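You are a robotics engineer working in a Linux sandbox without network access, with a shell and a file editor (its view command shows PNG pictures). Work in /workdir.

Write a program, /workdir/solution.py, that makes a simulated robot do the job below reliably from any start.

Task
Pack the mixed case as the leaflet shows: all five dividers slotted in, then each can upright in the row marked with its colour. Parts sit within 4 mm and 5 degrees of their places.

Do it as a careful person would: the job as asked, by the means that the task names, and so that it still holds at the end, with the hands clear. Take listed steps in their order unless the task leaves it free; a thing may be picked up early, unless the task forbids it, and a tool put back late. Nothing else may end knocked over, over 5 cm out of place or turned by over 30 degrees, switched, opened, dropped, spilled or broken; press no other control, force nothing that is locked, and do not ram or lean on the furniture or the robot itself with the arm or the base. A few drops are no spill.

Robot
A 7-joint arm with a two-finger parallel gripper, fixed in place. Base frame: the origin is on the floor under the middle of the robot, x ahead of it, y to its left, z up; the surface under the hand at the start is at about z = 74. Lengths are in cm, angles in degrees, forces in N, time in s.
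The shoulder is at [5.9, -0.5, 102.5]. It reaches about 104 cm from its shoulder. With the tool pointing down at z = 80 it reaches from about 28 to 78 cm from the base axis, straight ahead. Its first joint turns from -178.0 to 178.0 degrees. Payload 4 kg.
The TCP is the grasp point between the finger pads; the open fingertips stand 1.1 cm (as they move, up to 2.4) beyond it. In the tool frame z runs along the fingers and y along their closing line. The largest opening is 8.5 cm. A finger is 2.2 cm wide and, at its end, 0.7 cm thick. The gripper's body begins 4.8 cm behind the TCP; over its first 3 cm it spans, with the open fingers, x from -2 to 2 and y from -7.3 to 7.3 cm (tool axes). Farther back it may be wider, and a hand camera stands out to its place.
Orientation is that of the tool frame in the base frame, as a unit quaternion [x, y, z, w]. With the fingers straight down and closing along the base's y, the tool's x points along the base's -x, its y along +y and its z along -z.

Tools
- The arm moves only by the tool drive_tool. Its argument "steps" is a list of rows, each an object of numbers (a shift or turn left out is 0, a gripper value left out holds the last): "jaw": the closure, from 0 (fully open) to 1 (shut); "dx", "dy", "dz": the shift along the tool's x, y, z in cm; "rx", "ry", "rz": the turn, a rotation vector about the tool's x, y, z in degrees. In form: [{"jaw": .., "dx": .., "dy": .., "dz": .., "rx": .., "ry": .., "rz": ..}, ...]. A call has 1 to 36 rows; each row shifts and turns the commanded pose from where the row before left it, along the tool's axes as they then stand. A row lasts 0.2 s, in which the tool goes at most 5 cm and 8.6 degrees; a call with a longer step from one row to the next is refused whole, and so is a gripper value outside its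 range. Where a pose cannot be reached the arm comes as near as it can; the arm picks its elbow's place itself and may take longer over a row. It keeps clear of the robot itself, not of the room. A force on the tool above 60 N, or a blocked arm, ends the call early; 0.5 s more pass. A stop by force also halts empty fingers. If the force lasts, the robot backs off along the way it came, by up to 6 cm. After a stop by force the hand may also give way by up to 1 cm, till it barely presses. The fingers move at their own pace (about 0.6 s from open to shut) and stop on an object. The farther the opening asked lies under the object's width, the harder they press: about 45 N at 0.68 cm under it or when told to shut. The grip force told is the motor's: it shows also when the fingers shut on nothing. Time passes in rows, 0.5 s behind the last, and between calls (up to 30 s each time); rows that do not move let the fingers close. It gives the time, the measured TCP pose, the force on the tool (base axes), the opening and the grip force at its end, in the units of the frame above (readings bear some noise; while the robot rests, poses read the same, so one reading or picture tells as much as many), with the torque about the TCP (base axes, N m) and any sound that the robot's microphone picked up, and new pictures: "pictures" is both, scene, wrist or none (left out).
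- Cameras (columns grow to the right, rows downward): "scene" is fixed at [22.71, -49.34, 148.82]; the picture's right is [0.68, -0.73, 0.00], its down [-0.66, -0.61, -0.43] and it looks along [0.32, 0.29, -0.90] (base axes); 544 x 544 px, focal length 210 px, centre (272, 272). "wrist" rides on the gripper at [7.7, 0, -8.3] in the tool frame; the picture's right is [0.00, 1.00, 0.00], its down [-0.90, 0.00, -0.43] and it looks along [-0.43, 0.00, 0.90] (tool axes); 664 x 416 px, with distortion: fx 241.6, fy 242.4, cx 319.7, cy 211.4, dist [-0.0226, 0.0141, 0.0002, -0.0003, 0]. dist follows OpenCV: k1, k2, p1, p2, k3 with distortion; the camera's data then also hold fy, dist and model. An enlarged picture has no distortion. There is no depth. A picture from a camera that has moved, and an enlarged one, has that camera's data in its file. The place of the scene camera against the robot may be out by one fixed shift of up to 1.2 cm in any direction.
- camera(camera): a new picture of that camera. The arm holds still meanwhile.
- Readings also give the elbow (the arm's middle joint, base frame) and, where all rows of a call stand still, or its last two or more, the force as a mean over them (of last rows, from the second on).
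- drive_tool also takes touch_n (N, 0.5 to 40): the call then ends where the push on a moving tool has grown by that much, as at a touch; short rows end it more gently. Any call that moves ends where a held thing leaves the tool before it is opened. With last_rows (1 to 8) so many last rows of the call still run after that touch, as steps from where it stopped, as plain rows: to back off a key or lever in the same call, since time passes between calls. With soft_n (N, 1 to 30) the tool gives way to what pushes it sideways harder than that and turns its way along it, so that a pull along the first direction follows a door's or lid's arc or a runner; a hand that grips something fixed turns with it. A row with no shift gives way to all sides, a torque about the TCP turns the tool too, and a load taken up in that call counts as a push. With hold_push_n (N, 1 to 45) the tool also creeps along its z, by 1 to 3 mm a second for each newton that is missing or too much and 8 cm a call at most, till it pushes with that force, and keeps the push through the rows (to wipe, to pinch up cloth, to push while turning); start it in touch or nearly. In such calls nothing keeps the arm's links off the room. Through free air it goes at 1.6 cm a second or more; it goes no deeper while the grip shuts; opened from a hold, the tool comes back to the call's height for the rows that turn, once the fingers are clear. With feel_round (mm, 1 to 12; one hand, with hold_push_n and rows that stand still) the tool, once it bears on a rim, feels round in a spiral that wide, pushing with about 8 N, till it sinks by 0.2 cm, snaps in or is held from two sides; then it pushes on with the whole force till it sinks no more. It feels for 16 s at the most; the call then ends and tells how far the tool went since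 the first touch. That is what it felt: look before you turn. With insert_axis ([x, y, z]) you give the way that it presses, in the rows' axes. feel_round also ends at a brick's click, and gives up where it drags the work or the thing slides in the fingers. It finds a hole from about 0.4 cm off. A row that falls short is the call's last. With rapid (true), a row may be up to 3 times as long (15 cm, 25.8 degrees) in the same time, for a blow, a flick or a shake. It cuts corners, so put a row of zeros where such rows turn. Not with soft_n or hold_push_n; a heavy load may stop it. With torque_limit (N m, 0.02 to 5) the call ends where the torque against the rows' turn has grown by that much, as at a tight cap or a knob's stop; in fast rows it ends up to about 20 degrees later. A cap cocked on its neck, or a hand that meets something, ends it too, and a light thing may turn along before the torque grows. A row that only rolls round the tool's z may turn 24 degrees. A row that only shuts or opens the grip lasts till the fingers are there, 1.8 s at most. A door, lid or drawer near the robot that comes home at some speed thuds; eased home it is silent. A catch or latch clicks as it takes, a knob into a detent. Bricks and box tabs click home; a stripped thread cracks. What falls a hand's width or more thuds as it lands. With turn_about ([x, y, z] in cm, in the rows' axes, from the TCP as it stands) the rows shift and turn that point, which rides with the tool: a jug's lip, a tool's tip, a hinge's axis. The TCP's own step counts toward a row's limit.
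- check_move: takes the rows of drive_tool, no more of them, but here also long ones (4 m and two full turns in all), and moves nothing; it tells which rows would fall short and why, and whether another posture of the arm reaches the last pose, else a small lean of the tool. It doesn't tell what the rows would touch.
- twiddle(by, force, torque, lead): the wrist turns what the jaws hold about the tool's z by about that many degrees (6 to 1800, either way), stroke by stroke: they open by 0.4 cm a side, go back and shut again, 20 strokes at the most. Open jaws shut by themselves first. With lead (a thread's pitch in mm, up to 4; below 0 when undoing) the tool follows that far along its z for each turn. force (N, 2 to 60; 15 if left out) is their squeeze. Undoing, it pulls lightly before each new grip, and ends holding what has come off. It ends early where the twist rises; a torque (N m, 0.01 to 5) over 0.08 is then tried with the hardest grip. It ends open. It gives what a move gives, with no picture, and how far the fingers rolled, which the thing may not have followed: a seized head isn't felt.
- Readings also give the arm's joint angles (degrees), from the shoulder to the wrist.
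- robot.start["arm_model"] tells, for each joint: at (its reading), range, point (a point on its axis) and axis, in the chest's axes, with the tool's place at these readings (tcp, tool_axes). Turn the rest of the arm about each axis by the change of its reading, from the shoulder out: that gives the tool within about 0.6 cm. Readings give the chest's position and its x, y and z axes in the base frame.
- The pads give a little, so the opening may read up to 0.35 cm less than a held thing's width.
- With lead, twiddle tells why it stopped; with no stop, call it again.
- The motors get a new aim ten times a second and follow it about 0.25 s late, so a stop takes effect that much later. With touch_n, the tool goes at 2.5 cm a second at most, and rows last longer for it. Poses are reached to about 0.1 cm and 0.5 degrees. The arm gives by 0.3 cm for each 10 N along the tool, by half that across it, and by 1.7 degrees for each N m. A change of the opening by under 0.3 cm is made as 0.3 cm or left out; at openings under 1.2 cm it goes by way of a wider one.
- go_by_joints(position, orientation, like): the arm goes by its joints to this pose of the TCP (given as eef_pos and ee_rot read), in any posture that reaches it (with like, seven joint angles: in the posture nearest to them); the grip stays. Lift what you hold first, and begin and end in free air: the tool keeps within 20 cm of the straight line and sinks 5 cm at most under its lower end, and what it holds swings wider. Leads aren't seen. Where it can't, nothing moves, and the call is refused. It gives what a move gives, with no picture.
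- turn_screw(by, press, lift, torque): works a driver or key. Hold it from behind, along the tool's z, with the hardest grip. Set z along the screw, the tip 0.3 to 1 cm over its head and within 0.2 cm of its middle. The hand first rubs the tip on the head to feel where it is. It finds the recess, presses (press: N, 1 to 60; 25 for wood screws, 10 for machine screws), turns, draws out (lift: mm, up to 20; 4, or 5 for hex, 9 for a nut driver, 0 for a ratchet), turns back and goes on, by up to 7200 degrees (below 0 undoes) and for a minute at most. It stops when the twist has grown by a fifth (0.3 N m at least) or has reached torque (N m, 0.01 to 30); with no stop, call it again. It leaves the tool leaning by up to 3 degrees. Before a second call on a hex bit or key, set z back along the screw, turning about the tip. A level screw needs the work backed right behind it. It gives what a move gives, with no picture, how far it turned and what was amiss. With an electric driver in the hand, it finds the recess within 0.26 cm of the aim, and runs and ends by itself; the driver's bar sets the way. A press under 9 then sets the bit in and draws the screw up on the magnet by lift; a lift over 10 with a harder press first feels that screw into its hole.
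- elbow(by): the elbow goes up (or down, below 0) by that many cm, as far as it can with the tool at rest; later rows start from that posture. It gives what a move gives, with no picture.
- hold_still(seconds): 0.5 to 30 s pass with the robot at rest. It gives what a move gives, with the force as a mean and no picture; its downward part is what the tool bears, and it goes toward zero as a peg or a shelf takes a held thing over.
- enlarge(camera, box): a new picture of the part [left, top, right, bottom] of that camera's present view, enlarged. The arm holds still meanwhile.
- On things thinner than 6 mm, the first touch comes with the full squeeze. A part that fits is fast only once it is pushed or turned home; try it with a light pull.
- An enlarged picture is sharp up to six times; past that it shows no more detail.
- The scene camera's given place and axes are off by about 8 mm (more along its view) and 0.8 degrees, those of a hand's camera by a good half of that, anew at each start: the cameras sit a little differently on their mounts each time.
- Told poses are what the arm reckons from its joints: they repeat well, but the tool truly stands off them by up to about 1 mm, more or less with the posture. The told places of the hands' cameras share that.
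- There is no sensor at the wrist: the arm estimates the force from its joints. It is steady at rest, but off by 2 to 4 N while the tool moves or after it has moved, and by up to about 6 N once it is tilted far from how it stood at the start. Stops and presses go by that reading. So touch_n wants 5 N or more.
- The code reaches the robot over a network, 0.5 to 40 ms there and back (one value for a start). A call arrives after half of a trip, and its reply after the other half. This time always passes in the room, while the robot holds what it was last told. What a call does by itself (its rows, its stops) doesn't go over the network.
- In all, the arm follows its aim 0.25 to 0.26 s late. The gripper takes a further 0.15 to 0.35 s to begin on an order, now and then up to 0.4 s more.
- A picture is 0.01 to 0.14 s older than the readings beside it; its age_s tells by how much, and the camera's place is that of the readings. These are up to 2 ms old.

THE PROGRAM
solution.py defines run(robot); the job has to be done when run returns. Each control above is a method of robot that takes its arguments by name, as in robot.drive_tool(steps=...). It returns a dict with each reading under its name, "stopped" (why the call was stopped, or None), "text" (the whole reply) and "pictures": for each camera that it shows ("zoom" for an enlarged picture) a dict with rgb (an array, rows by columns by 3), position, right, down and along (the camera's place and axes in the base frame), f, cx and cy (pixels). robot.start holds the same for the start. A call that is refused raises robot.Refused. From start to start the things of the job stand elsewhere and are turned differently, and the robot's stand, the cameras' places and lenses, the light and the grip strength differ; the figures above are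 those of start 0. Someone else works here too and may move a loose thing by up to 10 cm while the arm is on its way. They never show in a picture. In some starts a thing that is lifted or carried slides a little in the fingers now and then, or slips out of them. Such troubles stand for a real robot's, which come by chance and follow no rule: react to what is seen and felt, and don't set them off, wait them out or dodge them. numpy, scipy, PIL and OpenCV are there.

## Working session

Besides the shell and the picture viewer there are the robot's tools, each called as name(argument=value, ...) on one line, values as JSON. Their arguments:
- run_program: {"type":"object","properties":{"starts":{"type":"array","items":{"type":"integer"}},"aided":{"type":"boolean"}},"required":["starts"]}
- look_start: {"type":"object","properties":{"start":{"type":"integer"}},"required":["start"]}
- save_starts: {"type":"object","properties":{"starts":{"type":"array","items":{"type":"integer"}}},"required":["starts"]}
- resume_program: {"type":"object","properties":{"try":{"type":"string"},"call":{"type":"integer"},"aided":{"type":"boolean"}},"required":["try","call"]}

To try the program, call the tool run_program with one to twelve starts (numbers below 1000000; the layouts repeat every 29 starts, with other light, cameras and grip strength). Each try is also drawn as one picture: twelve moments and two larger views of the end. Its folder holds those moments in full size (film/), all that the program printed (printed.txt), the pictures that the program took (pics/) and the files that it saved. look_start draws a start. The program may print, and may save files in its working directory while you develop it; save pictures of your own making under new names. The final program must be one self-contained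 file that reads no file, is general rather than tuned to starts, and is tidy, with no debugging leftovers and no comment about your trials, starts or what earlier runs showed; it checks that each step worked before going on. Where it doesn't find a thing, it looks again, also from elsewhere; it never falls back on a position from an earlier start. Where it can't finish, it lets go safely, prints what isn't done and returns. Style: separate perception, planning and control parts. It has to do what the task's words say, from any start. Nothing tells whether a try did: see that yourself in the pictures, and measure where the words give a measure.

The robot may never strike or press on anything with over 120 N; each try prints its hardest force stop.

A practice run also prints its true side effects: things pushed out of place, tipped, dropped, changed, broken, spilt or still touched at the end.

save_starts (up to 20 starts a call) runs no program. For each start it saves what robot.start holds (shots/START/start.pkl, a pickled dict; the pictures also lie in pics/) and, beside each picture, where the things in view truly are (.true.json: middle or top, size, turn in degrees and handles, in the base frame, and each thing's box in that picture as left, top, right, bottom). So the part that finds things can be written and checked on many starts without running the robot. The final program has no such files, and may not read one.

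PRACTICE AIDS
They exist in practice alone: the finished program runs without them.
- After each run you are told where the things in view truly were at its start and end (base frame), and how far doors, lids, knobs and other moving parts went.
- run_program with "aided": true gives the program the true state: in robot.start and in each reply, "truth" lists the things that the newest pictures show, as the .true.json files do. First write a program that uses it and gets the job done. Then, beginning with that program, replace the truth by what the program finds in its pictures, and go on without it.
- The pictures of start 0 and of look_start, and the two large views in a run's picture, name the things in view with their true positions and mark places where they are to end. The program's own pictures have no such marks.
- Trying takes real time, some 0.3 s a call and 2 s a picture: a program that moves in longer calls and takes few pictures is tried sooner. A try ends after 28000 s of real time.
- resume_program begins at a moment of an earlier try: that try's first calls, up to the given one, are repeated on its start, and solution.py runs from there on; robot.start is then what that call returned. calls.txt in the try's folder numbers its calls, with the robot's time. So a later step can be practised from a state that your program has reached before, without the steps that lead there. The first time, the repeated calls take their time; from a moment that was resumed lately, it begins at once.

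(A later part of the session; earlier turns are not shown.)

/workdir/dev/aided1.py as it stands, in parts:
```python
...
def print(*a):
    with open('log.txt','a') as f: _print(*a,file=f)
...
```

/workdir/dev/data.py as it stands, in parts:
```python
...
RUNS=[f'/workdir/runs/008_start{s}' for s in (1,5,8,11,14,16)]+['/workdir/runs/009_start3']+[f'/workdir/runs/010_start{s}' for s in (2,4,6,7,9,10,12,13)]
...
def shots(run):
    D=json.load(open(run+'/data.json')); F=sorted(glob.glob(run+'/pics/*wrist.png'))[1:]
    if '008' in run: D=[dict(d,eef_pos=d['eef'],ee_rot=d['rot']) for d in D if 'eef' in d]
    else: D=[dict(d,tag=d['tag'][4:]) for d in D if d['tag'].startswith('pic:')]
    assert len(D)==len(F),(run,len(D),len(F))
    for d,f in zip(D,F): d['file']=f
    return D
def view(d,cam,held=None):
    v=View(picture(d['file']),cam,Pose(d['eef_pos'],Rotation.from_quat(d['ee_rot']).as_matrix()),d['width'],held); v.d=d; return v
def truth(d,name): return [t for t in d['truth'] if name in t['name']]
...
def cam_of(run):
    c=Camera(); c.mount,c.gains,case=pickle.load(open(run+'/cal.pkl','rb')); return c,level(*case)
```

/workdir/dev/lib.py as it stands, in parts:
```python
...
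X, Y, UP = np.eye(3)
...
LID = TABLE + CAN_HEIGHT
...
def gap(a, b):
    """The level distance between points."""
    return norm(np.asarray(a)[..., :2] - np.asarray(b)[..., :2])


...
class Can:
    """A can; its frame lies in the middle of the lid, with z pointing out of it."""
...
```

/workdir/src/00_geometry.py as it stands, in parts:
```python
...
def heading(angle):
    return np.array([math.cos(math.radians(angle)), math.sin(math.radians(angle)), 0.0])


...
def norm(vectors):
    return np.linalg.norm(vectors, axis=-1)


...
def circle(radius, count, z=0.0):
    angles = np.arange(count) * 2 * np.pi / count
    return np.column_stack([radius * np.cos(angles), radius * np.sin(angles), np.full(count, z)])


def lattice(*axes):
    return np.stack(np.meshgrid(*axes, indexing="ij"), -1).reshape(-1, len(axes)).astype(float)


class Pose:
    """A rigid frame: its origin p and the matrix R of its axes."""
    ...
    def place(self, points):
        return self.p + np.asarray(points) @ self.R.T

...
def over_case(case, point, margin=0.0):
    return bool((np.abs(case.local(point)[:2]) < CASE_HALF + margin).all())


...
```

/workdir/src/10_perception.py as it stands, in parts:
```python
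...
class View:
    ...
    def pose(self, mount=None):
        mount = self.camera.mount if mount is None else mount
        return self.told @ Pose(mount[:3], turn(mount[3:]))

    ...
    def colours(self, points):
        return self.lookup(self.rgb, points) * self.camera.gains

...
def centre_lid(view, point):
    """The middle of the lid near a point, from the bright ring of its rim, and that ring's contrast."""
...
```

```bash
cd /workdir; cat src/20_planning.py src/30_control.py
```

```text
# =============================================================================
# Planning
# =============================================================================

class Place:
    """Where one part belongs: the part in the case's frame, and whether it is there."""

    def __init__(self, part):
        self.part, self.done = part, False

    def thing(self, case):
        return self.part.at(case @ self.part.pose)


class World:
    """What is known about the things on the table."""

    def __init__(self):
        self.case = self.leaflet = None
        self.racks, self.loose = {}, []
        self.places = [Place(Divider(kind, level(x, y, SEATED_TOP - DIVIDER_HEIGHT / 2, yaw)))
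                       for kind, x, y, yaw in DIVIDER_PLACES]
        self.footprints = np.zeros((0, 2))

    def add_cells(self, labels):
        for colour, column in itertools.product(COLOURS, COLUMNS):
            self.places.append(Place(Can(colour, level(ROWS[labels.index(colour)], column, LID + CASE_FLOOR))))

    def packed_cans(self):
        return [place.part for place in self.places if place.done and isinstance(place.part, Can)]

    def case_solids(self):
        (x, y), z, wall = CASE_HALF, CASE_HEIGHT / 2, CASE_WALL / 2
        boxes = [((0, 0, TABLE), (x, y, CASE_FLOOR))]
        for side in (-1, 1):
            boxes += [((side * (x - wall), 0, TABLE + z), (wall, y, z)),
                      ((0, side * (y - wall), TABLE + z), (x, wall, z)),
                      ((side * (x + 0.5), 0, RIM - 0.8), (0.5, 5, 0.6))]
        return [Box(self.case @ Pose(middle), half) for middle, half in boxes]

    def solids(self, without=None):
        fixed = self.case_solids() + list(self.racks.values()) + [self.leaflet] * bool(self.leaflet)
        return (fixed + [place.thing(self.case) for place in self.places if place.done]
                + [thing for thing in self.loose if thing is not without])

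    def note_table(self):
        """Remember where things stand: the table reaches at least that far."""
        standing = [thing for thing in self.loose if isinstance(thing, Can) and thing.standing]
        points = [solid.pose.place(solid.outline)[:, :2] for solid in standing + self.case_solids()[:1]]
        points = np.vstack([self.footprints] + points)
        self.footprints = points[spatial.ConvexHull(points).vertices]

    def table_points(self, step, margin):
        """A grid of points that surely lie on the table."""
        grid = lattice(*(np.arange(side.min(), side.max(), step) for side in self.footprints.T))
        sides = spatial.ConvexHull(self.footprints).equations
        return grid[(grid @ sides[:, :2].T + sides[:, 2]).max(1) < -margin]


# ---- The arm's reach and the hand's room -------------------------------------

def wrist_of(pose):
    return pose.p - WRIST_TO_TCP * pose.R[:, 2]


def swing_and_yaw(pose):
    """The tool's lean from straight down as a rotation vector, and its yaw counted from the arm's plane."""
    axis = np.cross(-UP, pose.R[:, 2])
    swing = axis / max(norm(axis), 1e-9) * math.degrees(math.acos(np.clip(-pose.R[2, 2], -1, 1)))
    plane = azimuth(wrist_of(pose))
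    return swing, plane + wrap(angle_of(turn(-swing) @ pose.R[:, 0]) - plane)


def blend(a, b, fractions):
    """Poses between two tool poses, turning the way round that the wrist can follow."""
    (swing_a, yaw_a), (swing_b, yaw_b) = swing_and_yaw(a), swing_and_yaw(b)
    return [Pose(a.p + f * (b.p - a.p),
                 turn(swing_a + f * (swing_b - swing_a)) @ tool_down(a.p, yaw_a + f * (yaw_b - yaw_a)).R)
            for f in fractions]


def reachable(pose):
    """Whether the arm, elbow up, takes a tool pose well inside its joints' limits."""
    arm = wrist_of(pose) - SHOULDER
    length = norm(arm)
    if not WRIST_RANGE[0] <= length <= WRIST_RANGE[1] or norm(arm[:2]) < 15:
        return False
    drop = math.degrees(math.acos((length ** 2 + FOREARM ** 2 - UPPER_ARM ** 2) / (2 * length * FOREARM)))
    forearm = turn(drop * heading(angle_of(arm) + 90)) @ arm / length
    bend = math.degrees(math.acos(np.clip(forearm @ pose.R[:, 2], -1, 1)))
    swing, yaw = swing_and_yaw(pose)
    return bend < 110 and abs(yaw - angle_of(arm)) < 140 - 0.3 * norm(swing)


def within_reach(pose):
    """The pose, drawn towards the robot as far as the arm's length demands."""
    arm = wrist_of(pose) - SHOULDER
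    excess = norm(arm[:2]) - math.sqrt(max(WRIST_RANGE[1] ** 2 - arm[2] ** 2, 0)) + 0.01
    return pose.shifted(-max(excess, 0) * heading(angle_of(arm)))


def viewpoint(eye, target, yaw, yaws=range(-180, 180, 15)):
    """A tool pose that puts the camera near the eye point, facing the target, turned near a yaw."""
    for pull, pitch in itertools.product(np.arange(0, 40, 4), (CAMERA_PITCH, 10)):
        place = eye - pull * heading(azimuth(eye))
        sight = (target - place) / norm(target - place)
        axis = np.cross(-UP, sight)
        swing = turn(axis / max(norm(axis), 1e-9) * math.degrees(math.acos(-sight[2])))
        for change in sorted(yaws, key=abs):
            axes = swing @ tool_down(place, yaw + change, pitch).R
            pose = Pose(place - axes @ CAMERA_IN_TOOL, axes)
            if reachable(pose) and -axes[2, 2] > 0.6:
                return pose
    return None


def box_points(*spans):
    """Points on the surface of a box that is given by its spans along x, y and z."""
    points = lattice(*(np.linspace(low, high, math.ceil((high - low) / 1.8) + 1) for low, high in spans))
    return points[(np.isclose(points, np.min(spans, 1)) | np.isclose(points, np.max(spans, 1))).any(1)]


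@functools.lru_cache(None)
def hand_points(width):
    """Points on the fingers, the gripper's body, the camera and the wrist, in the tool frame."""
    finger = np.vstack([np.linspace(a, b, math.ceil(norm(b - a).max() / 0.7) + 1).reshape(-1, 3)
                        for a, b in finger_links(width)])
    finger = np.unique(np.vstack([finger, finger * [0, 1, 1]]).round(2), axis=0)
    parts = [finger, finger * [1, -1, 1],
             box_points((-2, 2), (-3.6, 3.6), (-8, -4.8)), box_points((-5.4, -2), (-2, 2), (-12, -8.5)),
             box_points((6.3, 9.8), (-1.6, 1.6), (-12, -8.2)), box_points((2, 8.2), (-5.2, 5.2), (-17, -14))]
    parts += [circle(4.2 if z > -14 else 4.9, 12, z) for z in np.arange(-10.3, -37, -3.2)]
    return np.vstack(parts)


class Obstacles:
    """Measures the room between points and the table or a set of solids."""

    def __init__(self, solids):
        self.solids = solids
        corners = [solid.pose.place(solid.outline) for solid in solids]
        self.low, self.high = np.array([c.min(0) - 3 for c in corners]), np.array([c.max(0) + 3 for c in corners])

    def room(self, points):
        """The least distance, up to 3 cm."""
        least = min(3.0, points[:, 2].min() - TABLE)
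        points = points[points[:, 2] < self.high[:, 2].max()]
        if len(points):
            for k in np.flatnonzero(((self.low < points.max(0)) & (self.high > points.min(0))).all(1)):
                least = min(least, self.solids[k].distance(points).min())
        return least


class Relief:
    """The height of what stands on the table, widened by a margin."""

    def __init__(self, solids, margin):
        self.area = Area((-20, -110), (125, 110), 0.5)
        self.heights = np.full(self.area.shape, TABLE, np.float32)
        for solid in solids:
            corners = solid.pose.place(solid.outline)
            low, high = self.cells(corners.min(0) - 0.5), self.cells(corners.max(0) + 1)
            xs, ys = self.area.xs[low[0]:high[0]], self.area.ys[low[1]:high[1]]
            zs = np.arange(corners[:, 2].max(), corners[:, 2].min() - 0.5, -0.5)
            inside = solid.distance(lattice(xs, ys, zs)).reshape(len(xs), len(ys), len(zs)) < 0.25
            patch = self.heights[low[0]:high[0], low[1]:high[1]]
            np.maximum(patch, (inside * zs).max(-1), out=patch, casting="unsafe")
        size = 2 * round(margin / self.area.step) + 1
        self.heights = cv2.dilate(self.heights, cv2.getStructuringElement(cv2.MORPH_ELLIPSE, (size, size)))

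    def cells(self, points):
        cells = np.round((points[..., :2] - self.area.low) / self.area.step).astype(int)
        return np.clip(cells, 0, np.array(self.area.shape) - 1)

    def lowest(self, places, offsets):
        """How low origins at level places may go before one of the offset points touches."""
        cells = self.cells(places[..., None, :2] + offsets[..., :2])
        return (self.heights[cells[..., 0], cells[..., 1]] - offsets[..., 2]).max(-1)


# ---- Paths -------------------------------------------------------------------

HEADROOM = 2.5


def plan_transit(world, start, goal, points):
    """Tool poses from start to goal: up, across above every can, and down."""
    relief = Relief(world.solids() if world.case else [], 3.0)
    poses = blend(start, goal, np.linspace(0, 1, 24))
    offsets = np.array([points @ pose.R.T for pose in poses])
    height = max(relief.lowest(np.array([pose.p for pose in poses]), offsets).max(),
                 LID + CASE_FLOOR - offsets[..., 2].min()) + HEADROOM
    return [within_reach(pose.at_height(max(pose.p[2], height))) for pose in poses] + [goal]


def outermost(points, count):
    """A well spread selection of points, beginning with the one farthest along the tool."""
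    chosen = [points[:, 2].argmax()]
    distances = norm(points - points[chosen[0]])
    while len(chosen) < count:
        chosen.append(distances.argmax())
        distances = np.minimum(distances, norm(points - points[chosen[-1]]))
    return points[chosen]


def plan_carry(world, relief, start, goal, load, width):
    """Tool poses from start to goal that keep a load low over what lies below it, or None."""
    hand = hand_points(width)
    points = np.vstack([load, outermost(hand[hand[:, 2] > -18], 70), outermost(hand[hand[:, 2] <= -18], 20)])
    fractions = np.linspace(0, 1, 49)
    a, b = start.p[:2], goal.p[:2]
    detours = [point for point in world.table_points(6.0, 2.0) if gap(a, point) + gap(point, b) < gap(a, b) + 25]
    entries = [b] + list(b + circle(6.0, 8)[:, :2])
    routes = [[a, b]] + [[a, via, entry, b] for via in [a] + detours for entry in entries]
    places, lengths = [], []
    for route in map(np.array, routes):
        run = np.r_[0, np.cumsum(gap(route[1:], route[:-1]) + 1e-6)]
        places.append(np.column_stack([np.interp(fractions * run[-1], run, side) for side in route.T]))
        lengths.append(run[-1])
    places, steps = np.array(places), np.array(lengths)[:, None] * fractions[1]
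    best = (np.inf, None, None)
    for timing in (ramp(fractions, 0.1, 0.85), ramp(fractions, 0.6, 0.95), ramp(fractions, 0.05, 0.4)):
        poses = blend(start, goal, timing)
        offsets = np.array([points @ pose.R.T for pose in poses])
        heights = relief.lowest(places, offsets) + HEADROOM
        heights = ease_heights(heights, steps, start.p[2], goal.p[2])
        drops = heights + offsets[:, :len(load), 2].min(1) - TABLE
        costs = (steps * (1 + 0.35 * drops)).sum(1) + np.abs(np.diff(heights)).sum(1) + heights[:, [0, -1]].sum(1)
        wrists = np.dstack([places, heights]) - WRIST_TO_TCP * np.array([pose.R[:, 2] for pose in poses])
        spans = norm(wrists - SHOULDER)
        costs[((spans > WRIST_RANGE[1]) | (spans < WRIST_RANGE[0])).any(1)] = np.inf
        k = costs.argmin()
        if costs[k] < best[0]:
            best = costs[k], np.column_stack([places[k], heights[k]]), poses
    return None if best[1] is None else [Pose(p, pose.R) for p, pose in zip(*best[1:])] + [goal]


def ease_heights(heights, steps, first, last):
    """Height profiles that climb early and sink late.

    Within 3 cm of its ends a path keeps the height that it has just outside, for there
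    the room was measured exactly, without the relief's margin.
    """
    count = heights.shape[1]
    rows, columns = np.arange(len(heights))[:, None], np.arange(count)
    near = np.where(steps * count > 7, np.ceil(3 / steps), 0).astype(int)
    heights = heights[rows, np.clip(columns, near, count - 1 - near)]
    heights = np.maximum(heights, np.maximum(first * (columns <= near), last * (columns >= count - 1 - near)))
    heights = ndimage.maximum_filter1d(heights, 3)
    apart = np.abs(columns[:, None] - columns)
    return (heights[:, None] - np.maximum(steps[..., None], 0.5) * apart).max(-1)


# ---- Grips -------------------------------------------------------------------

class Grip:
    """A way to hold a thing: the tool's pose in the thing's frame, and the openings on it and round it."""

    def __init__(self, pose, width, opening, release, cost):
        self.pose, self.width, self.opening, self.release, self.cost = pose, width, opening, release, cost


class Move:
    """A thing, a grip for it and the pose in which to put it down."""

    def __init__(self, thing, grip, target):
        self.thing, self.grip, self.target = thing, grip, target


def backed_off(pose, distance):
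    return pose @ Pose(-distance * UP)


def can_grips(can):
    tilts = (0, 12, 24, 36, 46) if can.standing else (0, 15, 30, 45, 60, 75, 90)
    return [Grip(tool_down(-(3.1 if tilt < 70 else 5.0) * UP, yaw, tilt), 2 * CAN_RADIUS, MAX_OPENING, 7.6,
                 0.05 * tilt) for tilt in tilts for yaw in range(0, 360, 15)]


def divider_grips(divider):
    """Grips on the faces from the top edge; those at the middle, deep and straight, are best."""
    grips = []
    for offset, depth, tilt, yaw in itertools.product((0, -2, 2, -4, 4, -7.2, 7.2), (3.0, 2.2),
                                                      (0, -15, 15, -30, 30), (0, 180)):
        tips = tool_down([offset, 0, DIVIDER_HEIGHT / 2 - depth], yaw, tilt)
        grips.append(Grip(backed_off(tips, fingertip(DIVIDER_THICKNESS)), DIVIDER_THICKNESS, 2.0, 2.0,
                          0.3 * abs(offset) + 0.04 * abs(tilt) + (3.0 - depth)))
    return grips


def crowding(obstacles, pose, widths, least):
    """A cost for having the hand at a pose and bringing it there; infinite without the least room."""
    if not (reachable(pose) and reachable(pose.shifted(3 * UP))):
        return np.inf
    room = 3.0
    for distance, width in [(0, width) for width in widths] + [(d, widths[0]) for d in (2.5, 5, 9)]:
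        room = min(room, obstacles.room(backed_off(pose, distance).place(hand_points(width))))
        if room < least:
            return np.inf
    return 2 * max(0.0, 1.2 - room)


def lifted(world, thing, tool):
    """The tool's pose after raising the held thing clear of the table, its rack or the case."""
    bottom = thing.pose.place(thing.outline)[:, 2].min()
    if over_case(world.case, thing.middle, 1.0):
        support = RIM
    else:
        support = TABLE + RACK_HEIGHT * isinstance(thing, Divider)
    return tool.shifted((max(support - bottom, 0) + HEADROOM) * UP)


def plan_move(world, thing, grips, targets):
    """The best way to bring a thing into one of the target poses, given with their costs; or None."""
    solids = world.solids(without=thing)
    obstacles, relief = Obstacles(solids), Relief(solids, 1.5)
    picks = [(grip.cost + crowding(obstacles, thing.pose @ grip.pose, (grip.opening, grip.width), 0.45), grip)
             for grip in grips]
    options = []
    for cost, grip in sorted(picks, key=lambda pick: pick[0]):
        if cost == np.inf or (len(options) >= 12 and cost > sorted(o[0] for o in options)[11]):
            break
        pick = thing.pose @ grip.pose
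        for target, extra in targets(grip):
            put = target @ grip.pose
            swivel = abs(swing_and_yaw(put)[1] - swing_and_yaw(pick)[1])
            total = cost + extra + 0.003 * swivel + crowding(obstacles, put, (grip.release, grip.width), 0.3)
            if total < np.inf:
                options.append((total, grip, target))
    for _, grip, target in sorted(options, key=lambda option: option[0])[:12]:
        start = lifted(world, thing, thing.pose @ grip.pose)
        goal = lifted(world, thing.at(target), target @ grip.pose)
        if plan_carry(world, relief, start, goal, grip.pose.local(thing.outline), grip.width):
            return Move(thing, grip, target)
    return None


def place_targets(world, place):
    """The poses in which a grip may bring a part into its place, with their costs."""
    pose = place.thing(world.case).pose

    def targets(grip):
        if isinstance(place.part, Divider):
            return [(pose @ level(0, 0, 0, yaw), 0.0) for yaw in (0, 180)]
        poses = [pose @ level(0, 0, 0, yaw - grip.pose.yaw) for yaw in range(45, 360, 90)]
        return [(p, 0.04 * gap((p @ grip.pose).place(CAMERA_IN_TOOL), world.case.p)) for p in poses]

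    return targets


def table_targets(world, can):
    """Free spots, near a can and easy to reach, on which to stand it for a new grip."""
    obstacles = Obstacles([solid for solid in world.solids(without=can)])
    spots = []
    for x, y in world.table_points(2.0, CAN_RADIUS):
        spot = level(x, y, LID)
        room = obstacles.room(spot.place(np.vstack([circle(5.0, 16, z) for z in (-12.7, -8, -2)])))
        if room > 0 and reachable(tool_down([x, y, LID + 8], azimuth(spot.p))):
            spots.append((0.04 * gap(spot.p, can.middle) + 0.01 * gap(spot.p, world.case.p) - 0.5 * room, spot))
    chosen = []
    for cost, spot in sorted(spots, key=lambda entry: entry[0]):
        if all(gap(spot.p, other.p) > 7 for _, other in chosen):
            chosen.append((cost, spot))
    return lambda grip: [(spot @ level(0, 0, 0, yaw - grip.pose.yaw), cost)
                         for cost, spot in chosen[:8] for yaw in range(0, 360, 30)]


# =============================================================================
# Control
# =============================================================================

class Trouble(Exception):
    """A step did not go as planned, so the table needs a new look."""


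class Slipped(Trouble):
    """The held thing has left the fingers."""


class Arm:
    """Moves the arm, keeps its latest readings and watches what it holds."""

    def __init__(self, robot):
        self.robot, self.camera = robot, Camera()
        self.load = self.grip = None
        self.read(robot.start)

    def read(self, reply):
        self.pose = Pose(reply["eef_pos"], Rotation.from_quat(reply["ee_rot"]).as_matrix())
        self.width = reply["width"]
        return reply["stopped"]

    def look(self):
        held = None if self.load is None else self.pose.place(self.load)
        return View(self.robot.camera(camera="wrist")["pictures"]["wrist"], self.camera, self.pose, self.width, held)

    def rows(self, poses, step):
        """Rows that lead from the measured pose through the poses, a step's length at the most."""
        path = [self.pose] + list(poses)
        shares = [max(norm(b.p - a.p) / step, angle_between(a, b) / 7.0, 1e-6) for a, b in zip(path, path[1:])]
        run = np.r_[0, np.cumsum(shares)]
        rows, last = [], self.pose
        for mark in np.linspace(0, run[-1], math.ceil(run[-1]) + 1)[1:]:
            k = min(np.searchsorted(run, mark) - 1, len(shares) - 1)
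            pose, = blend(path[k], path[k + 1], [(mark - run[k]) / shares[k]])
            change = last.inverse() @ pose
            values = np.r_[change.p, Rotation.from_matrix(change.R).as_rotvec(degrees=True)]
            rows.append(dict(zip(("dx", "dy", "dz", "rx", "ry", "rz"), values.tolist())))
            last = pose
        return rows

    def drive(self, poses, step, **options):
        """Follow the poses and give the reason if the robot stopped on the way."""
        rows, stopped = self.rows(poses, step), None
        while rows and not stopped:
            stopped = self.read(self.robot.drive_tool(steps=rows[:36], **options))
            rows = rows[36:]
            if self.grip and ("left the tool" in (stopped or "") or self.width < 0.5 * self.grip.width):
                self.load = self.grip = None
                raise Slipped("it slipped out of the fingers")
        log("   at", self.pose.p, "err", self.pose.p - poses[-1].p, round(angle_between(self.pose, poses[-1]), 1), "w", self.width, (stopped or "")[:60])  # dev
        return stopped

    def near(self, pose, distance, angle):
        return norm(self.pose.p - pose.p) < distance and angle_between(self.pose, pose) < angle

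    def move(self, poses, step=4.0):
        """Follow poses through free air."""
        stopped = self.drive(poses, step)
        if not stopped and not self.near(poses[-1], 0.4, 1.5):
            stopped = self.drive(poses[-1:], step)
        if not self.near(poses[-1], 1.0, 3.0):
            raise Trouble(f"the arm did not arrive ({stopped})")

    def feel(self, pose, step=0.5, force=8.0):
        """Go straight towards a pose until something is touched; gives how far short the tool stopped."""
        self.drive([pose], step, touch_n=force)
        return norm(self.pose.p - pose.p)

    def jump(self, pose):
        """Go by the joints to a pose in free air, with the elbow up and the wrist far from its limits."""
        plane = azimuth(wrist_of(pose))
        posture = [plane, 30, 0, 50, 0, 100, swing_and_yaw(pose)[1] - plane]
        self.read(self.robot.go_by_joints(position=pose.p.tolist(), like=[float(q) for q in posture],
                                          orientation=Rotation.from_matrix(pose.R).as_quat().tolist()))

    def open(self, width):
        self.load = self.grip = None
        if abs(self.width - width) > 0.25:
            self.read(self.robot.drive_tool(steps=[{"jaw": 1 - width / MAX_OPENING}]))

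    def take(self, thing, grip):
        """Shut the fingers and tell whether they stopped on the thing's width."""
        self.read(self.robot.drive_tool(steps=[{"jaw": 1.0}]))
        log("   grip", self.width)  # dev
        if abs(self.width - grip.width) > min(0.4, 0.7 * grip.width):
            return False
        self.load, self.grip = self.pose.local(thing.pose.place(thing.outline)), grip
        return True
```

```bash
cd /workdir; cat dev/build.py dev/data.py dev/aided1.py dev/mont.py dev/t_cal.py dev/t_track.py dev/t_div.py
```

```text
"""Concatenate the parts. 'dev' keeps the log lines and adds the practice logger; 'final' strips them."""
import glob,sys
text=''.join(open(f).read() for f in sorted(glob.glob('/workdir/src/[0-9]*.py')))
open('/workdir/dev/lib.py','w').write(text+'\nVERBOSE=[0]\ndef log(*a):\n    if VERBOSE[0]: print(*a)\ndef note(*a,**k): pass\n')
if len(sys.argv)>1:
    if sys.argv[1]=='dev':
        text+='\n\n'+open('/workdir/dev/logger.py').read()
        for extra in sys.argv[2:]: text+='\n\n'+open(extra).read()
    else: text=''.join(l for l in text.splitlines(True) if not l.rstrip().endswith('# dev'))
    open('/workdir/solution.py','w').write(text)
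import sys,glob,json,pickle,os,cv2,numpy as np,subprocess,time,warnings
subprocess.run([sys.executable,'/workdir/dev/build.py'])
sys.path.insert(0,'/workdir/dev')
from lib import *
from mont import mont
np.set_printoptions(suppress=True,precision=2,linewidth=200)
RUNS=[f'/workdir/runs/008_start{s}' for s in (1,5,8,11,14,16)]+['/workdir/runs/009_start3']+[f'/workdir/runs/010_start{s}' for s in (2,4,6,7,9,10,12,13)]
def picture(f):
    c=json.load(open(f[:-4]+'.json')); c['rgb']=cv2.imread(f)[...,::-1].copy(); return c
def shots(run):
    D=json.load(open(run+'/data.json')); F=sorted(glob.glob(run+'/pics/*wrist.png'))[1:]
    if '008' in run: D=[dict(d,eef_pos=d['eef'],ee_rot=d['rot']) for d in D if 'eef' in d]
    else: D=[dict(d,tag=d['tag'][4:]) for d in D if d['tag'].startswith('pic:')]
    assert len(D)==len(F),(run,len(D),len(F))
    for d,f in zip(D,F): d['file']=f
    return D
def view(d,cam,held=None):
    v=View(picture(d['file']),cam,Pose(d['eef_pos'],Rotation.from_quat(d['ee_rot']).as_matrix()),d['width'],held); v.d=d; return v
def truth(d,name): return [t for t in d['truth'] if name in t['name']]
def bgr(im): return np.clip(np.nan_to_num(im),0,255).astype(np.uint8)[...,::-1].copy()
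def dots(im,v,P,col=(0,255,0)):
    for q in v.project(np.asarray(P)): cv2.circle(im,(int(q[0]*16),int(q[1]*16)),16,col,-1,cv2.LINE_AA,4)
    return im
def cam_of(run):
    c=Camera(); c.mount,c.gains,case=pickle.load(open(run+'/cal.pkl','rb')); return c,level(*case)
import numpy as np, math, json, itertools
from collections import namedtuple
from scipy.spatial.transform import Rotation as Rot
np.set_printoptions(suppress=True,linewidth=200,precision=2)
_print=print
def print(*a):
    with open('log.txt','a') as f: _print(*a,file=f)
UP=np.array([0,0,1.]); SH=np.array([6,0,102.48])
def heading(a): return np.array([math.cos(math.radians(a)),math.sin(math.radians(a)),0.])
def wrap(a): return (a+180)%360-180
def azim(p): return math.degrees(math.atan2(p[1],p[0]-6))
class Pose(namedtuple('Pose','p yaw tilt',defaults=(0.,))):
    @property
    def R(s): return np.column_stack([heading(s.yaw),heading(s.yaw-90),-UP])@Rot.from_euler('y',s.tilt,degrees=True).as_matrix()
    def at(s,z): return s._replace(p=np.r_[s.p[:2],z])
def reach(ps): return np.linalg.norm(ps.p-30.95*ps.R[:,2]-SH)
def clamp(ps):
    while reach(ps)>72.3: ps=ps._replace(p=ps.p-0.2*heading(azim(ps.p)))
    return ps
def tip(w): return math.sqrt(5.75**2-(w/2-0.55)**2)-3.3
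def hand_points(w):
    t=tip(w); h=w/2; pts=[]
    chain=[(1.1,h,t),(1.1,h+.7,t),(1.1,h+1.35,t-.7),(1.1,h+1.35,t-3.7),(1.5,h+3.2,t-4.3),(1.5,6.25+.09*w,-6.3-.3*w)]
    for a,b in zip(chain,chain[1:]):
        for q in np.linspace(a,b,5):
            pts+=[q*[i,j,1] for i in(-1,0,1) for j in(-1,1)]
    pts+=[(x,y,z) for x,z in((-5.4,-8.5),(6.3,-9.5),(8.6,-8.2),(9.8,-10.8),(2,-4.9),(-2,-4.9)) for y in(-1.6,0,1.6)]
    pts+=[4.2*heading(a)+[0,0,z] for a in range(0,360,30) for z in(-10.3,-16,-24)]
    return np.array(pts,float)
def clear(ps,w,cans):
    P=ps.p+hand_points(w)@ps.R.T; d=9.
    for c in cans:
        r=np.linalg.norm(P[:,:2]-c[:2],axis=1)-3.3; z=P[:,2]-89.7
        d=min(d,np.where((r>0)&(z>0),np.hypot(r,z),np.maximum(r,z)).min())
    return d
class Arm:
    def __init__(s,robot): s.r=robot; s.n=0; s.data=[]; s.up(robot.start,'start')
    def up(s,r,tag):
        s.n+=1
        if 'eef_pos' in r:
            s.last=r; s.p=np.array(r['eef_pos'],float); s.R=Rot.from_quat(r['ee_rot']).as_matrix(); s.q=np.array(r['joint angles'])
        s.truth=r.get('truth') or []
        s.data.append(dict(n=s.n-1,tag=tag,truth=s.truth,stopped=r['stopped'],text=r['text'] if r['stopped'] or 'sound' in r['text'] else '',**{k:s.last[k] for k in('t','eef_pos','ee_rot','width','force','ft_torque','gripper_force','joint angles')}))
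    @property
    def pose(s): return Pose(s.p,math.degrees(math.atan2(s.R[0,1],-s.R[1,1])),math.degrees(math.asin(s.R[2,0])))
    def go(s,*poses,step=4.5,tag='go',**kw):
        rows=[];pc,Rc=s.p,s.R; a=s.pose
        for b in poses:
            y0=azim(a.p)+wrap(a.yaw-azim(a.p)); y1=azim(b.p)+wrap(b.yaw-azim(b.p))
            n=max(1,math.ceil(np.linalg.norm(b.p-a.p)/step),math.ceil(math.hypot(y1-y0,b.tilt-a.tilt)/7.5))
            for k in range(1,n+1):
                f=k/n; m=Pose(a.p+(b.p-a.p)*f,y0+(y1-y0)*f,a.tilt+(b.tilt-a.tilt)*f); Rn=m.R
                d=Rc.T@(m.p-pc); rv=Rot.from_matrix(Rc.T@Rn).as_rotvec(degrees=True)
                rows.append(dict(zip(('dx','dy','dz','rx','ry','rz'),map(float,np.r_[d,rv])))); pc,Rc=m.p,Rn
            a=b
        for i in range(0,len(rows),36):
            r=s.r.drive_tool(steps=rows[i:i+36],**kw); s.up(r,tag)
            if r['stopped']: break
        print(s.n-1,tag,b.p,round(b.yaw),b.tilt,'err',s.p-b.p,Rot.from_matrix(Rc.T@s.R).as_rotvec(degrees=True),'F',r['force'],'w',r['width'],r['t'],r['stopped'] or '')
        return r['stopped']
    def jaw(s,w):
        r=s.r.drive_tool(steps=[dict(jaw=float(np.clip(1-w/8.5,0,1)))]); s.up(r,'jaw'); print(s.n-1,'jaw',w,r['width'],r['gripper_force'],r['force'],s.p)
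    def pic(s,tag):
        r=s.r.camera(camera='wrist'); s.up(r,'pic:'+tag); return s.truth
def run(robot):
    a=Arm(robot)
    try: work(robot,a)
    finally: json.dump(a.data,open('data.json','w'))
def work(robot,a):
    cans=[]; racks={}
    def learn(T):
        for t in T:
            if t['name'][-3:]=='can':
                p=np.array(t['centre'])
                if not any(np.linalg.norm(c['p']-p)<3 for c in cans): cans.append(dict(name=t['name'],p=p,done=False))
    T=robot.start['truth']; learn(T)
    a.go(a.pose.at(max(a.p[2],112)))
    for k,az in enumerate((-58,-34,-10,14,38)):
        ps=Pose(SH*[1,1,0]+50*heading(az)+120*UP,az+90,10)
        if k==0: a.up(robot.go_by_joints(position=ps.p.tolist(),orientation=Rot.from_matrix(ps.R).as_quat().tolist(),like=[az,30,0,40,0,110,90]),'joints')
        else: a.go(ps)
        learn(a.pic('survey'))
    case=[t for t in T if t['name']=='can case'][0]; c=np.array(case['centre'][:2]+[0.]); az=azim(c)
    for yaw,tilt,h,back in((az+120,10,116,3),(az+50,0,116,5),(az,25,116,-1),(az-60,0,116,5),(az-120,20,116,0)):
        R=Pose(c,yaw,tilt).R; a.go(Pose(c+h*UP+back*heading(yaw)-R@[7.7,0,-8.3],yaw,tilt)); a.pic('case')
    def upd(T):
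        for t in T:
            if t['name']=='can case': case.update(t)
    def at(u,v): return np.array(case['centre'][:2]+[0.])+u*heading(case['yaw'])+v*heading(case['yaw']+90)
    def near(T,name,p): return min([t for t in T if t['name']==name]+[dict(name=name,centre=list(p+[0,0,0]),yaw=0)]*(not any(t['name']==name for t in T)),key=lambda t:np.linalg.norm(np.array(t['centre'][:2])-p[:2]))
    for name,slots in(('long divider',[(0,-3.6,0),(0,3.6,0)]),('short divider',[(0,0,90),(-7.2,0,90),(7.2,0,90)])):
        D=sorted([t for t in T if t['name']==name],key=lambda t:abs(t['centre'][1]-c[1]))
        for d,(u,v,turn) in zip(D,slots):
            p=np.array(d['centre'][:2]+[0.]); yaw=azim(p)+(d['yaw']-azim(p)+90)%180-90
            a.go(Pose(p+102*UP-3*heading(yaw),yaw,0)); d=near(a.pic('rack'),name,p); a.jaw(2.0)
            p=np.array(d['centre'][:2]+[0.]); yaw=azim(p)+(d['yaw']-azim(p)+90)%180-90
            off=max((-3.6,3.6,0,-7,7),key=lambda o:min(1.2,clear(Pose(p+o*heading(yaw)+82*UP,yaw),2,[k['p'] for k in cans]))-0.01*abs(o-3))
            g=Pose(p+off*heading(yaw)+82*UP,yaw); print('DIV',name,off,clear(g,2,[k['p'] for k in cans]))
            a.go(g.at(92),g.at(86)); a.go(g,touch_n=8,tag='down'); a.jaw(0); a.pic('div_grip'); gz=a.p[2]; off=(a.p-p)@heading(yaw)
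            a.go(g.at(gz+5),step=1.5,tag='lift'); a.go(g.at(100),step=3,tag='lift')
            y=az+(case['yaw']+turn-az+90)%180-90
            a.go(Pose(at(u,v)+off*heading(y)+100*UP,y),step=3.5,tag='carry'); upd(a.pic('div_hover'))
            h=Pose(at(u,v)+off*heading(y),y)
            a.go(h.at(gz+8),step=3); a.go(h.at(gz+7.7)); a.pic('div_low')
            a.go(h.at(gz-1.5),step=1,touch_n=8,tag='insert'); print('SEAT',a.p[2]-gz)
            a.jaw(2); a.go(a.pose.at(102)); a.jaw(8.5)
    for row,name in enumerate(('pale ale can','lager can','red ale can','stout can')):
        if row==2:
            a.go(a.pose.at(105),Pose(SH*[1,1,0]+55*heading(-50)+108*UP,-50,25)); learn([t for t in a.pic('more') if t['centre'][1]<c[1]-20])
        for v in (-7.2,7.2,0):
            todo=[k for k in cans if k['name']==name and not k['done']]
            if not todo: continue
            k=min(todo,key=lambda k:np.linalg.norm(k['p'][:2]-SH[:2])); k['done']=True
            others=[o['p'] for o in cans if o is not k]; p=k['p']*[1,1,0]
            if reach(Pose(p+86.6*UP,0))>72.3: print('FAR',name,p); continue
            yaw=max([azim(p)+i for i in range(-135,136,15)],key=lambda y:min(1.5,clear(Pose(p+86.6*UP,y),8.5,others))-0.002*abs(y-azim(p)))
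            a.go(a.pose.at(98),clamp(Pose(p+98*UP,yaw))); t=near(a.pic('can'),name,p); p=np.array(t['centre'][:2]+[0.])
            g=Pose(p+86.6*UP,yaw); print('CAN',name,p,clear(g,8.5,others))
            a.go(clamp(g.at(92))); a.go(g,touch_n=8,tag='down'); a.jaw(0); a.pic('can_grip'); gz=a.p[2]; off=(a.p-p)@heading(yaw)
            a.go(clamp(g.at(gz+3)),step=1.5,tag='lift'); a.go(clamp(g.at(96)),clamp(g.at(104.5)),step=3,tag='lift')
            u=-10.8+7.2*row; q=at(u,v)
            y=min([y for y in case['yaw']+45+90*np.arange(4) if abs(wrap(y-azim(q)))<140],key=lambda y:np.linalg.norm(q+7.7*heading(y)-at(0,0))+0.01*abs(wrap(y-azim(q))))
            a.go(Pose(q+off*heading(y)+104.5*UP,y),step=3.5,tag='carry'); upd(a.pic('can_hover'))
            h=Pose(at(u,v)+off*heading(y),y)
            a.go(h.at(104)); a.go(h.at(gz-1),step=1,touch_n=8,tag='insert'); print('SEAT',a.p[2]-gz)
            a.jaw(7.5); a.go(a.pose.at(98)); a.jaw(8.5); k['p']=at(u,v)
    a.go(a.pose.at(110),Pose(at(0,0)+110*UP,az)); a.pic('end')
import sys,cv2,numpy as np
def mont(files,out,cols=2,scale=1.0):
    ims=[cv2.imread(f) if isinstance(f,str) else f for f in files]
    h=max(i.shape[0] for i in ims); w=max(i.shape[1] for i in ims)
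    rows=(len(ims)+cols-1)//cols
    M=np.zeros((h*rows,w*cols,3),np.uint8)
    for k,i in enumerate(ims):
        y,x=(k//cols)*h,(k%cols)*w
        M[y:y+i.shape[0],x:x+i.shape[1]]=i
        if isinstance(files[k],str): cv2.putText(M,'/'.join(files[k].split('/')[-3::2]),(x+4,y+14),0,0.45,(0,255,255),1)
    if scale!=1: M=cv2.resize(M,None,fx=scale,fy=scale,interpolation=cv2.INTER_AREA if scale<1 else cv2.INTER_CUBIC)
    cv2.imwrite(out,M)
if __name__=='__main__':
    mont(sys.argv[4:],sys.argv[1],int(sys.argv[2]),float(sys.argv[3]))
from data import *
for run in RUNS:
    D=shots(run); cam=Camera()
    S=[view(d,cam) for d in D if d['tag']=='survey']; C=[view(d,cam) for d in D if d['tag']=='case']
    T=truth(C[0].d,'case')[0]; A=Area((22,-45),(78,45),0.5)
    sh=[]
    for sc,g in search_white_outline(S,A,*rim_outline(1.75),np.arange(0,180,2.)):
        cam.mount=np.zeros(6); sh.append(fit_rim(S,g,(),True)[1])
    cam.mount=np.zeros(6)
    t0=time.time(); c=find_case(S,A,np.arange(0,180,2.),(),True); m0=cam.mount; t1=time.time()
    c2,share,counts=fit_rim(S+C,c,(),True); balance_white(C,c2)
    L=search_leaflet(S+C,Area((55,-40),(95,40),0.5))
    print(run[-11:],np.array(sh),c.p[:2]-T['centre'][:2],'|',c2.p[:2]-T['centre'][:2],'%.2f'%wrap(c2.yaw-T['yaw'],180),cam.mount,'%.2f'%share,counts,'%.1f'%(t1-t0),L and L.pose.p[:2], L and round(L.pose.yaw))
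    pickle.dump((cam.mount,cam.gains,(*c2.p,c2.yaw)),open(run+'/cal.pkl','wb'))
from data import *
import lib
for run in RUNS[6:]:
    if 'start4' in run: continue
    D=shots(run); cam,case=cam_of(run); out=[]
    for d in D:
        if d['tag'] not in('div_hover','can_hover'): continue
        T=truth(d,'case')[0]; tp=level(*T['centre'][:2],0,case.yaw+wrap(T['yaw']-case.yaw,180))
        tool=Pose(d['eef_pos'],Rotation.from_quat(d['ee_rot']).as_matrix())
        cans=[Can('x',level(*t['centre'][:2],t['foot_top_z'][1])) for t in truth(d,' can') if t['tilt']<3]
        packed=[Can('x',level(ROWS[np.abs(ROWS-l[0]).argmin()],COLUMNS[np.abs(COLUMNS-l[1]).argmin()],90.1)) for c in cans for l in [tp.local(c.pose.p)] if over_case(tp,c.pose.p) and c.pose.p[2]<91]
        held=Pose(tool.p+3.1*UP).place(Can.outline) if d['tag']=='can_hover' else tool.place(lattice(np.linspace(-18,18,30),[0],[0,7]))
        v=view(d,cam,held); oth=[c for c in cans if not over_case(tp,c.pose.p)]
        p,share=fit_case([v],tp.shifted([0.25,-0.2,0]),packed,oth); _,s2=fit_case([v],tp.shifted([2.5,3,0]),packed,oth); _,s3=fit_case([v],tp@Pose([7.2,0,0]),packed,oth)
        out.append('%d:%.2f/%.1f %.1f(%.1f,%.1f)'%(len(packed),gap(p.p,tp.p),wrap(p.yaw-tp.yaw),share,s2,s3))
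    print(run[-8:],*out)
from data import *
def rep(c,T):
    t=min(T,key=lambda t:gap(t['centre'],c.pose.p)); f=level(*t['centre'],t['yaw']); e=f.local(c.pose.p)
    return '%s%s[%.2f %.2f %.1f|%s]'%(c.kind[0],'' if t['name'][0]==c.kind[0] else '!!',e[0],e[1],wrap(c.pose.yaw-t['yaw'],180),' '.join('%.1f'%x for x in c.debug))
for run in RUNS:
    D=shots(run); cam,case=cam_of(run)
    S=[view(d,cam) for d in D if d['tag'] in('survey','case')]
    T=truth([d for d in D if d['tag']=='case'][2],'divider')
    t0=time.time(); C=find_standing_dividers(S,Area((20,-60),(80,55),0.2),np.arange(0,180,2)); dt=time.time()-t0
    print(run[-11:],len(T),'%.1fs'%dt,*[rep(c,T) for c in C])
    out=[]
    for d in D:
        if d['tag']=='rack':
            t=min(truth(d,'divider'),key=lambda t:gap(t['centre'],d['eef_pos']))
            c=measure_divider([view(d,cam)],level(t['centre'][0]+0.5,t['centre'][1]+0.3,81.8,t['yaw']+1.5)); out.append(rep(c,[t]) if c else 'None')
    if out: print('      close',*out)
```

View /workdir/start0/pics/000_scene.png

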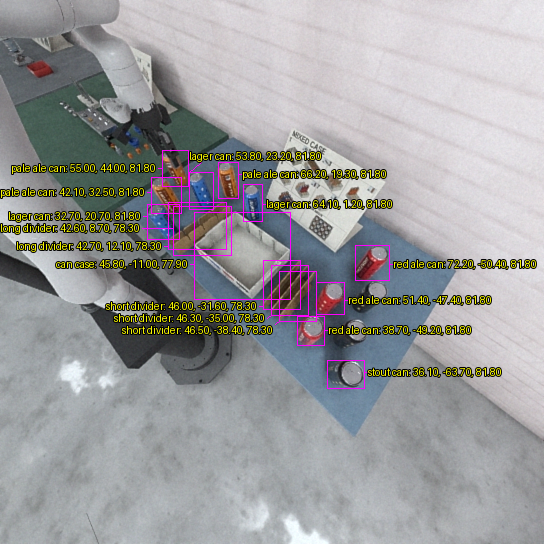

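View /workdir/start0/pics/000_wrist.png

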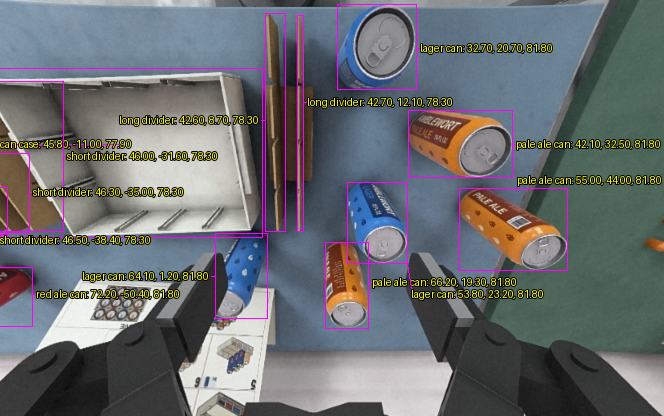

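```bash
cd /workdir; cat > dev/t_conf.py <<'EOF'
from data import *
rng=np.random.default_rng(0); T=[];F=[]
for run in RUNS[6:]:
    D=shots(run); cam,case=cam_of(run)
    for d in D:
        if d['tag'] not in('div_hover','can_hover','can','rack','case','end'): continue
        tool=Pose(d['eef_pos'],Rotation.from_quat(d['ee_rot']).as_matrix())
        held=Pose(tool.p+3.1*UP).place(Can.outline) if d['tag']=='can_hover' else tool.place(lattice(np.linspace(-18,18,30),[0],[0,7])) if d['tag']=='div_hover' else None
        v=view(d,cam,held); eye=v.pose().p
        for t in truth(d,' can'):
            p=np.r_[t['centre'][:2],t['foot_top_z'][1]]
            if t['tilt']>3 or p[2]>91: continue
            p[2]=LID+0.4*over_case(case,p)
            if not np.isfinite(v.colours(p+circle(3.3,12))).all(): continue
            q,c=centre_lid(v,p+np.r_[rng.normal(0,.12,2),0]); T.append((norm(eye-p),np.degrees(np.arccos((eye-p)[2]/norm(eye-p))),c,gap(q,p)))
            if rng.random()<0.3:
                f=p+rng.uniform(1.2,4.5)*heading(rng.uniform(0,360))
                if np.isfinite(v.colours(f+circle(3.3,12))).all(): F.append((norm(eye-f),np.degrees(np.arccos((eye-f)[2]/norm(eye-f))),centre_lid(v,f)[1]))
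T=np.array(T);F=np.array(F)
for d0,d1 in((0,20),(20,28),(28,36),(36,45),(45,90)):
    for a0,a1 in((0,35),(35,50),(50,60),(60,90)):
        m=(T[:,0]>=d0)&(T[:,0]<d1)&(T[:,1]>=a0)&(T[:,1]<a1); f=(F[:,0]>=d0)&(F[:,0]<d1)&(F[:,1]>=a0)&(F[:,1]<a1)
        if m.sum(): print((d0,d1),(a0,a1),m.sum(),'contrast',np.percentile(T[m,2],[0,2,10,50]),'err',np.percentile(T[m,3],[50,90,100]),'false',f.sum(),np.percentile(F[f,2],[50,90,100]) if f.sum() else '')
EOF
cd dev; python3 t_conf.py
```

```text
(0, 20) (0, 35) 91 contrast [0.33 0.43 0.51 0.57] err [0.1  0.17 0.22] false 17 [0.06 0.09 0.14]
(0, 20) (35, 50) 2 contrast [0.52 0.52 0.52 0.54] err [0.12 0.14 0.14] false 1 [0.07 0.07 0.07]
(20, 28) (0, 35) 115 contrast [0.27 0.33 0.43 0.56] err [0.12 0.18 0.33] false 25 [0.08 0.14 0.2 ]
(20, 28) (35, 50) 37 contrast [0.19 0.2  0.24 0.46] err [0.15 0.21 0.31] false 8 [0.06 0.08 0.11]
(20, 28) (50, 60) 5 contrast [0.26 0.26 0.27 0.31] err [0.12 0.14 0.14] false 0 
(28, 36) (0, 35) 63 contrast [0.17 0.19 0.3  0.53] err [0.11 0.19 0.34] false 12 [0.08 0.1  0.1 ]
(28, 36) (35, 50) 45 contrast [0.18 0.21 0.3  0.44] err [0.15 0.25 0.3 ] false 21 [0.05 0.08 0.1 ]
(28, 36) (50, 60) 28 contrast [0.12 0.12 0.14 0.38] err [0.15 0.3  0.43] false 10 [0.06 0.08 0.1 ]
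(28, 36) (60, 90) 1 contrast [0.57 0.57 0.57 0.57] err [0.22 0.22 0.22] false 0 
(36, 45) (35, 50) 7 contrast [0.35 0.35 0.36 0.45] err [0.15 0.19 0.22] false 2 [0.07 0.08 0.08]
(36, 45) (50, 60) 32 contrast [0.18 0.19 0.23 0.4 ] err [0.16 0.32 0.47] false 5 [0.03 0.07 0.09]
(36, 45) (60, 90) 6 contrast [0.17 0.17 0.18 0.22] err [0.19 0.38 0.41] false 1 [0.16 0.16 0.16]
(45, 90) (50, 60) 10 contrast [0.17 0.17 0.17 0.35] err [0.17 0.26 0.54] false 0 
(45, 90) (60, 90) 2 contrast [0.05 0.06 0.08 0.17] err [0.43 0.71 0.78] false 2 [0.04 0.05 0.05]
```

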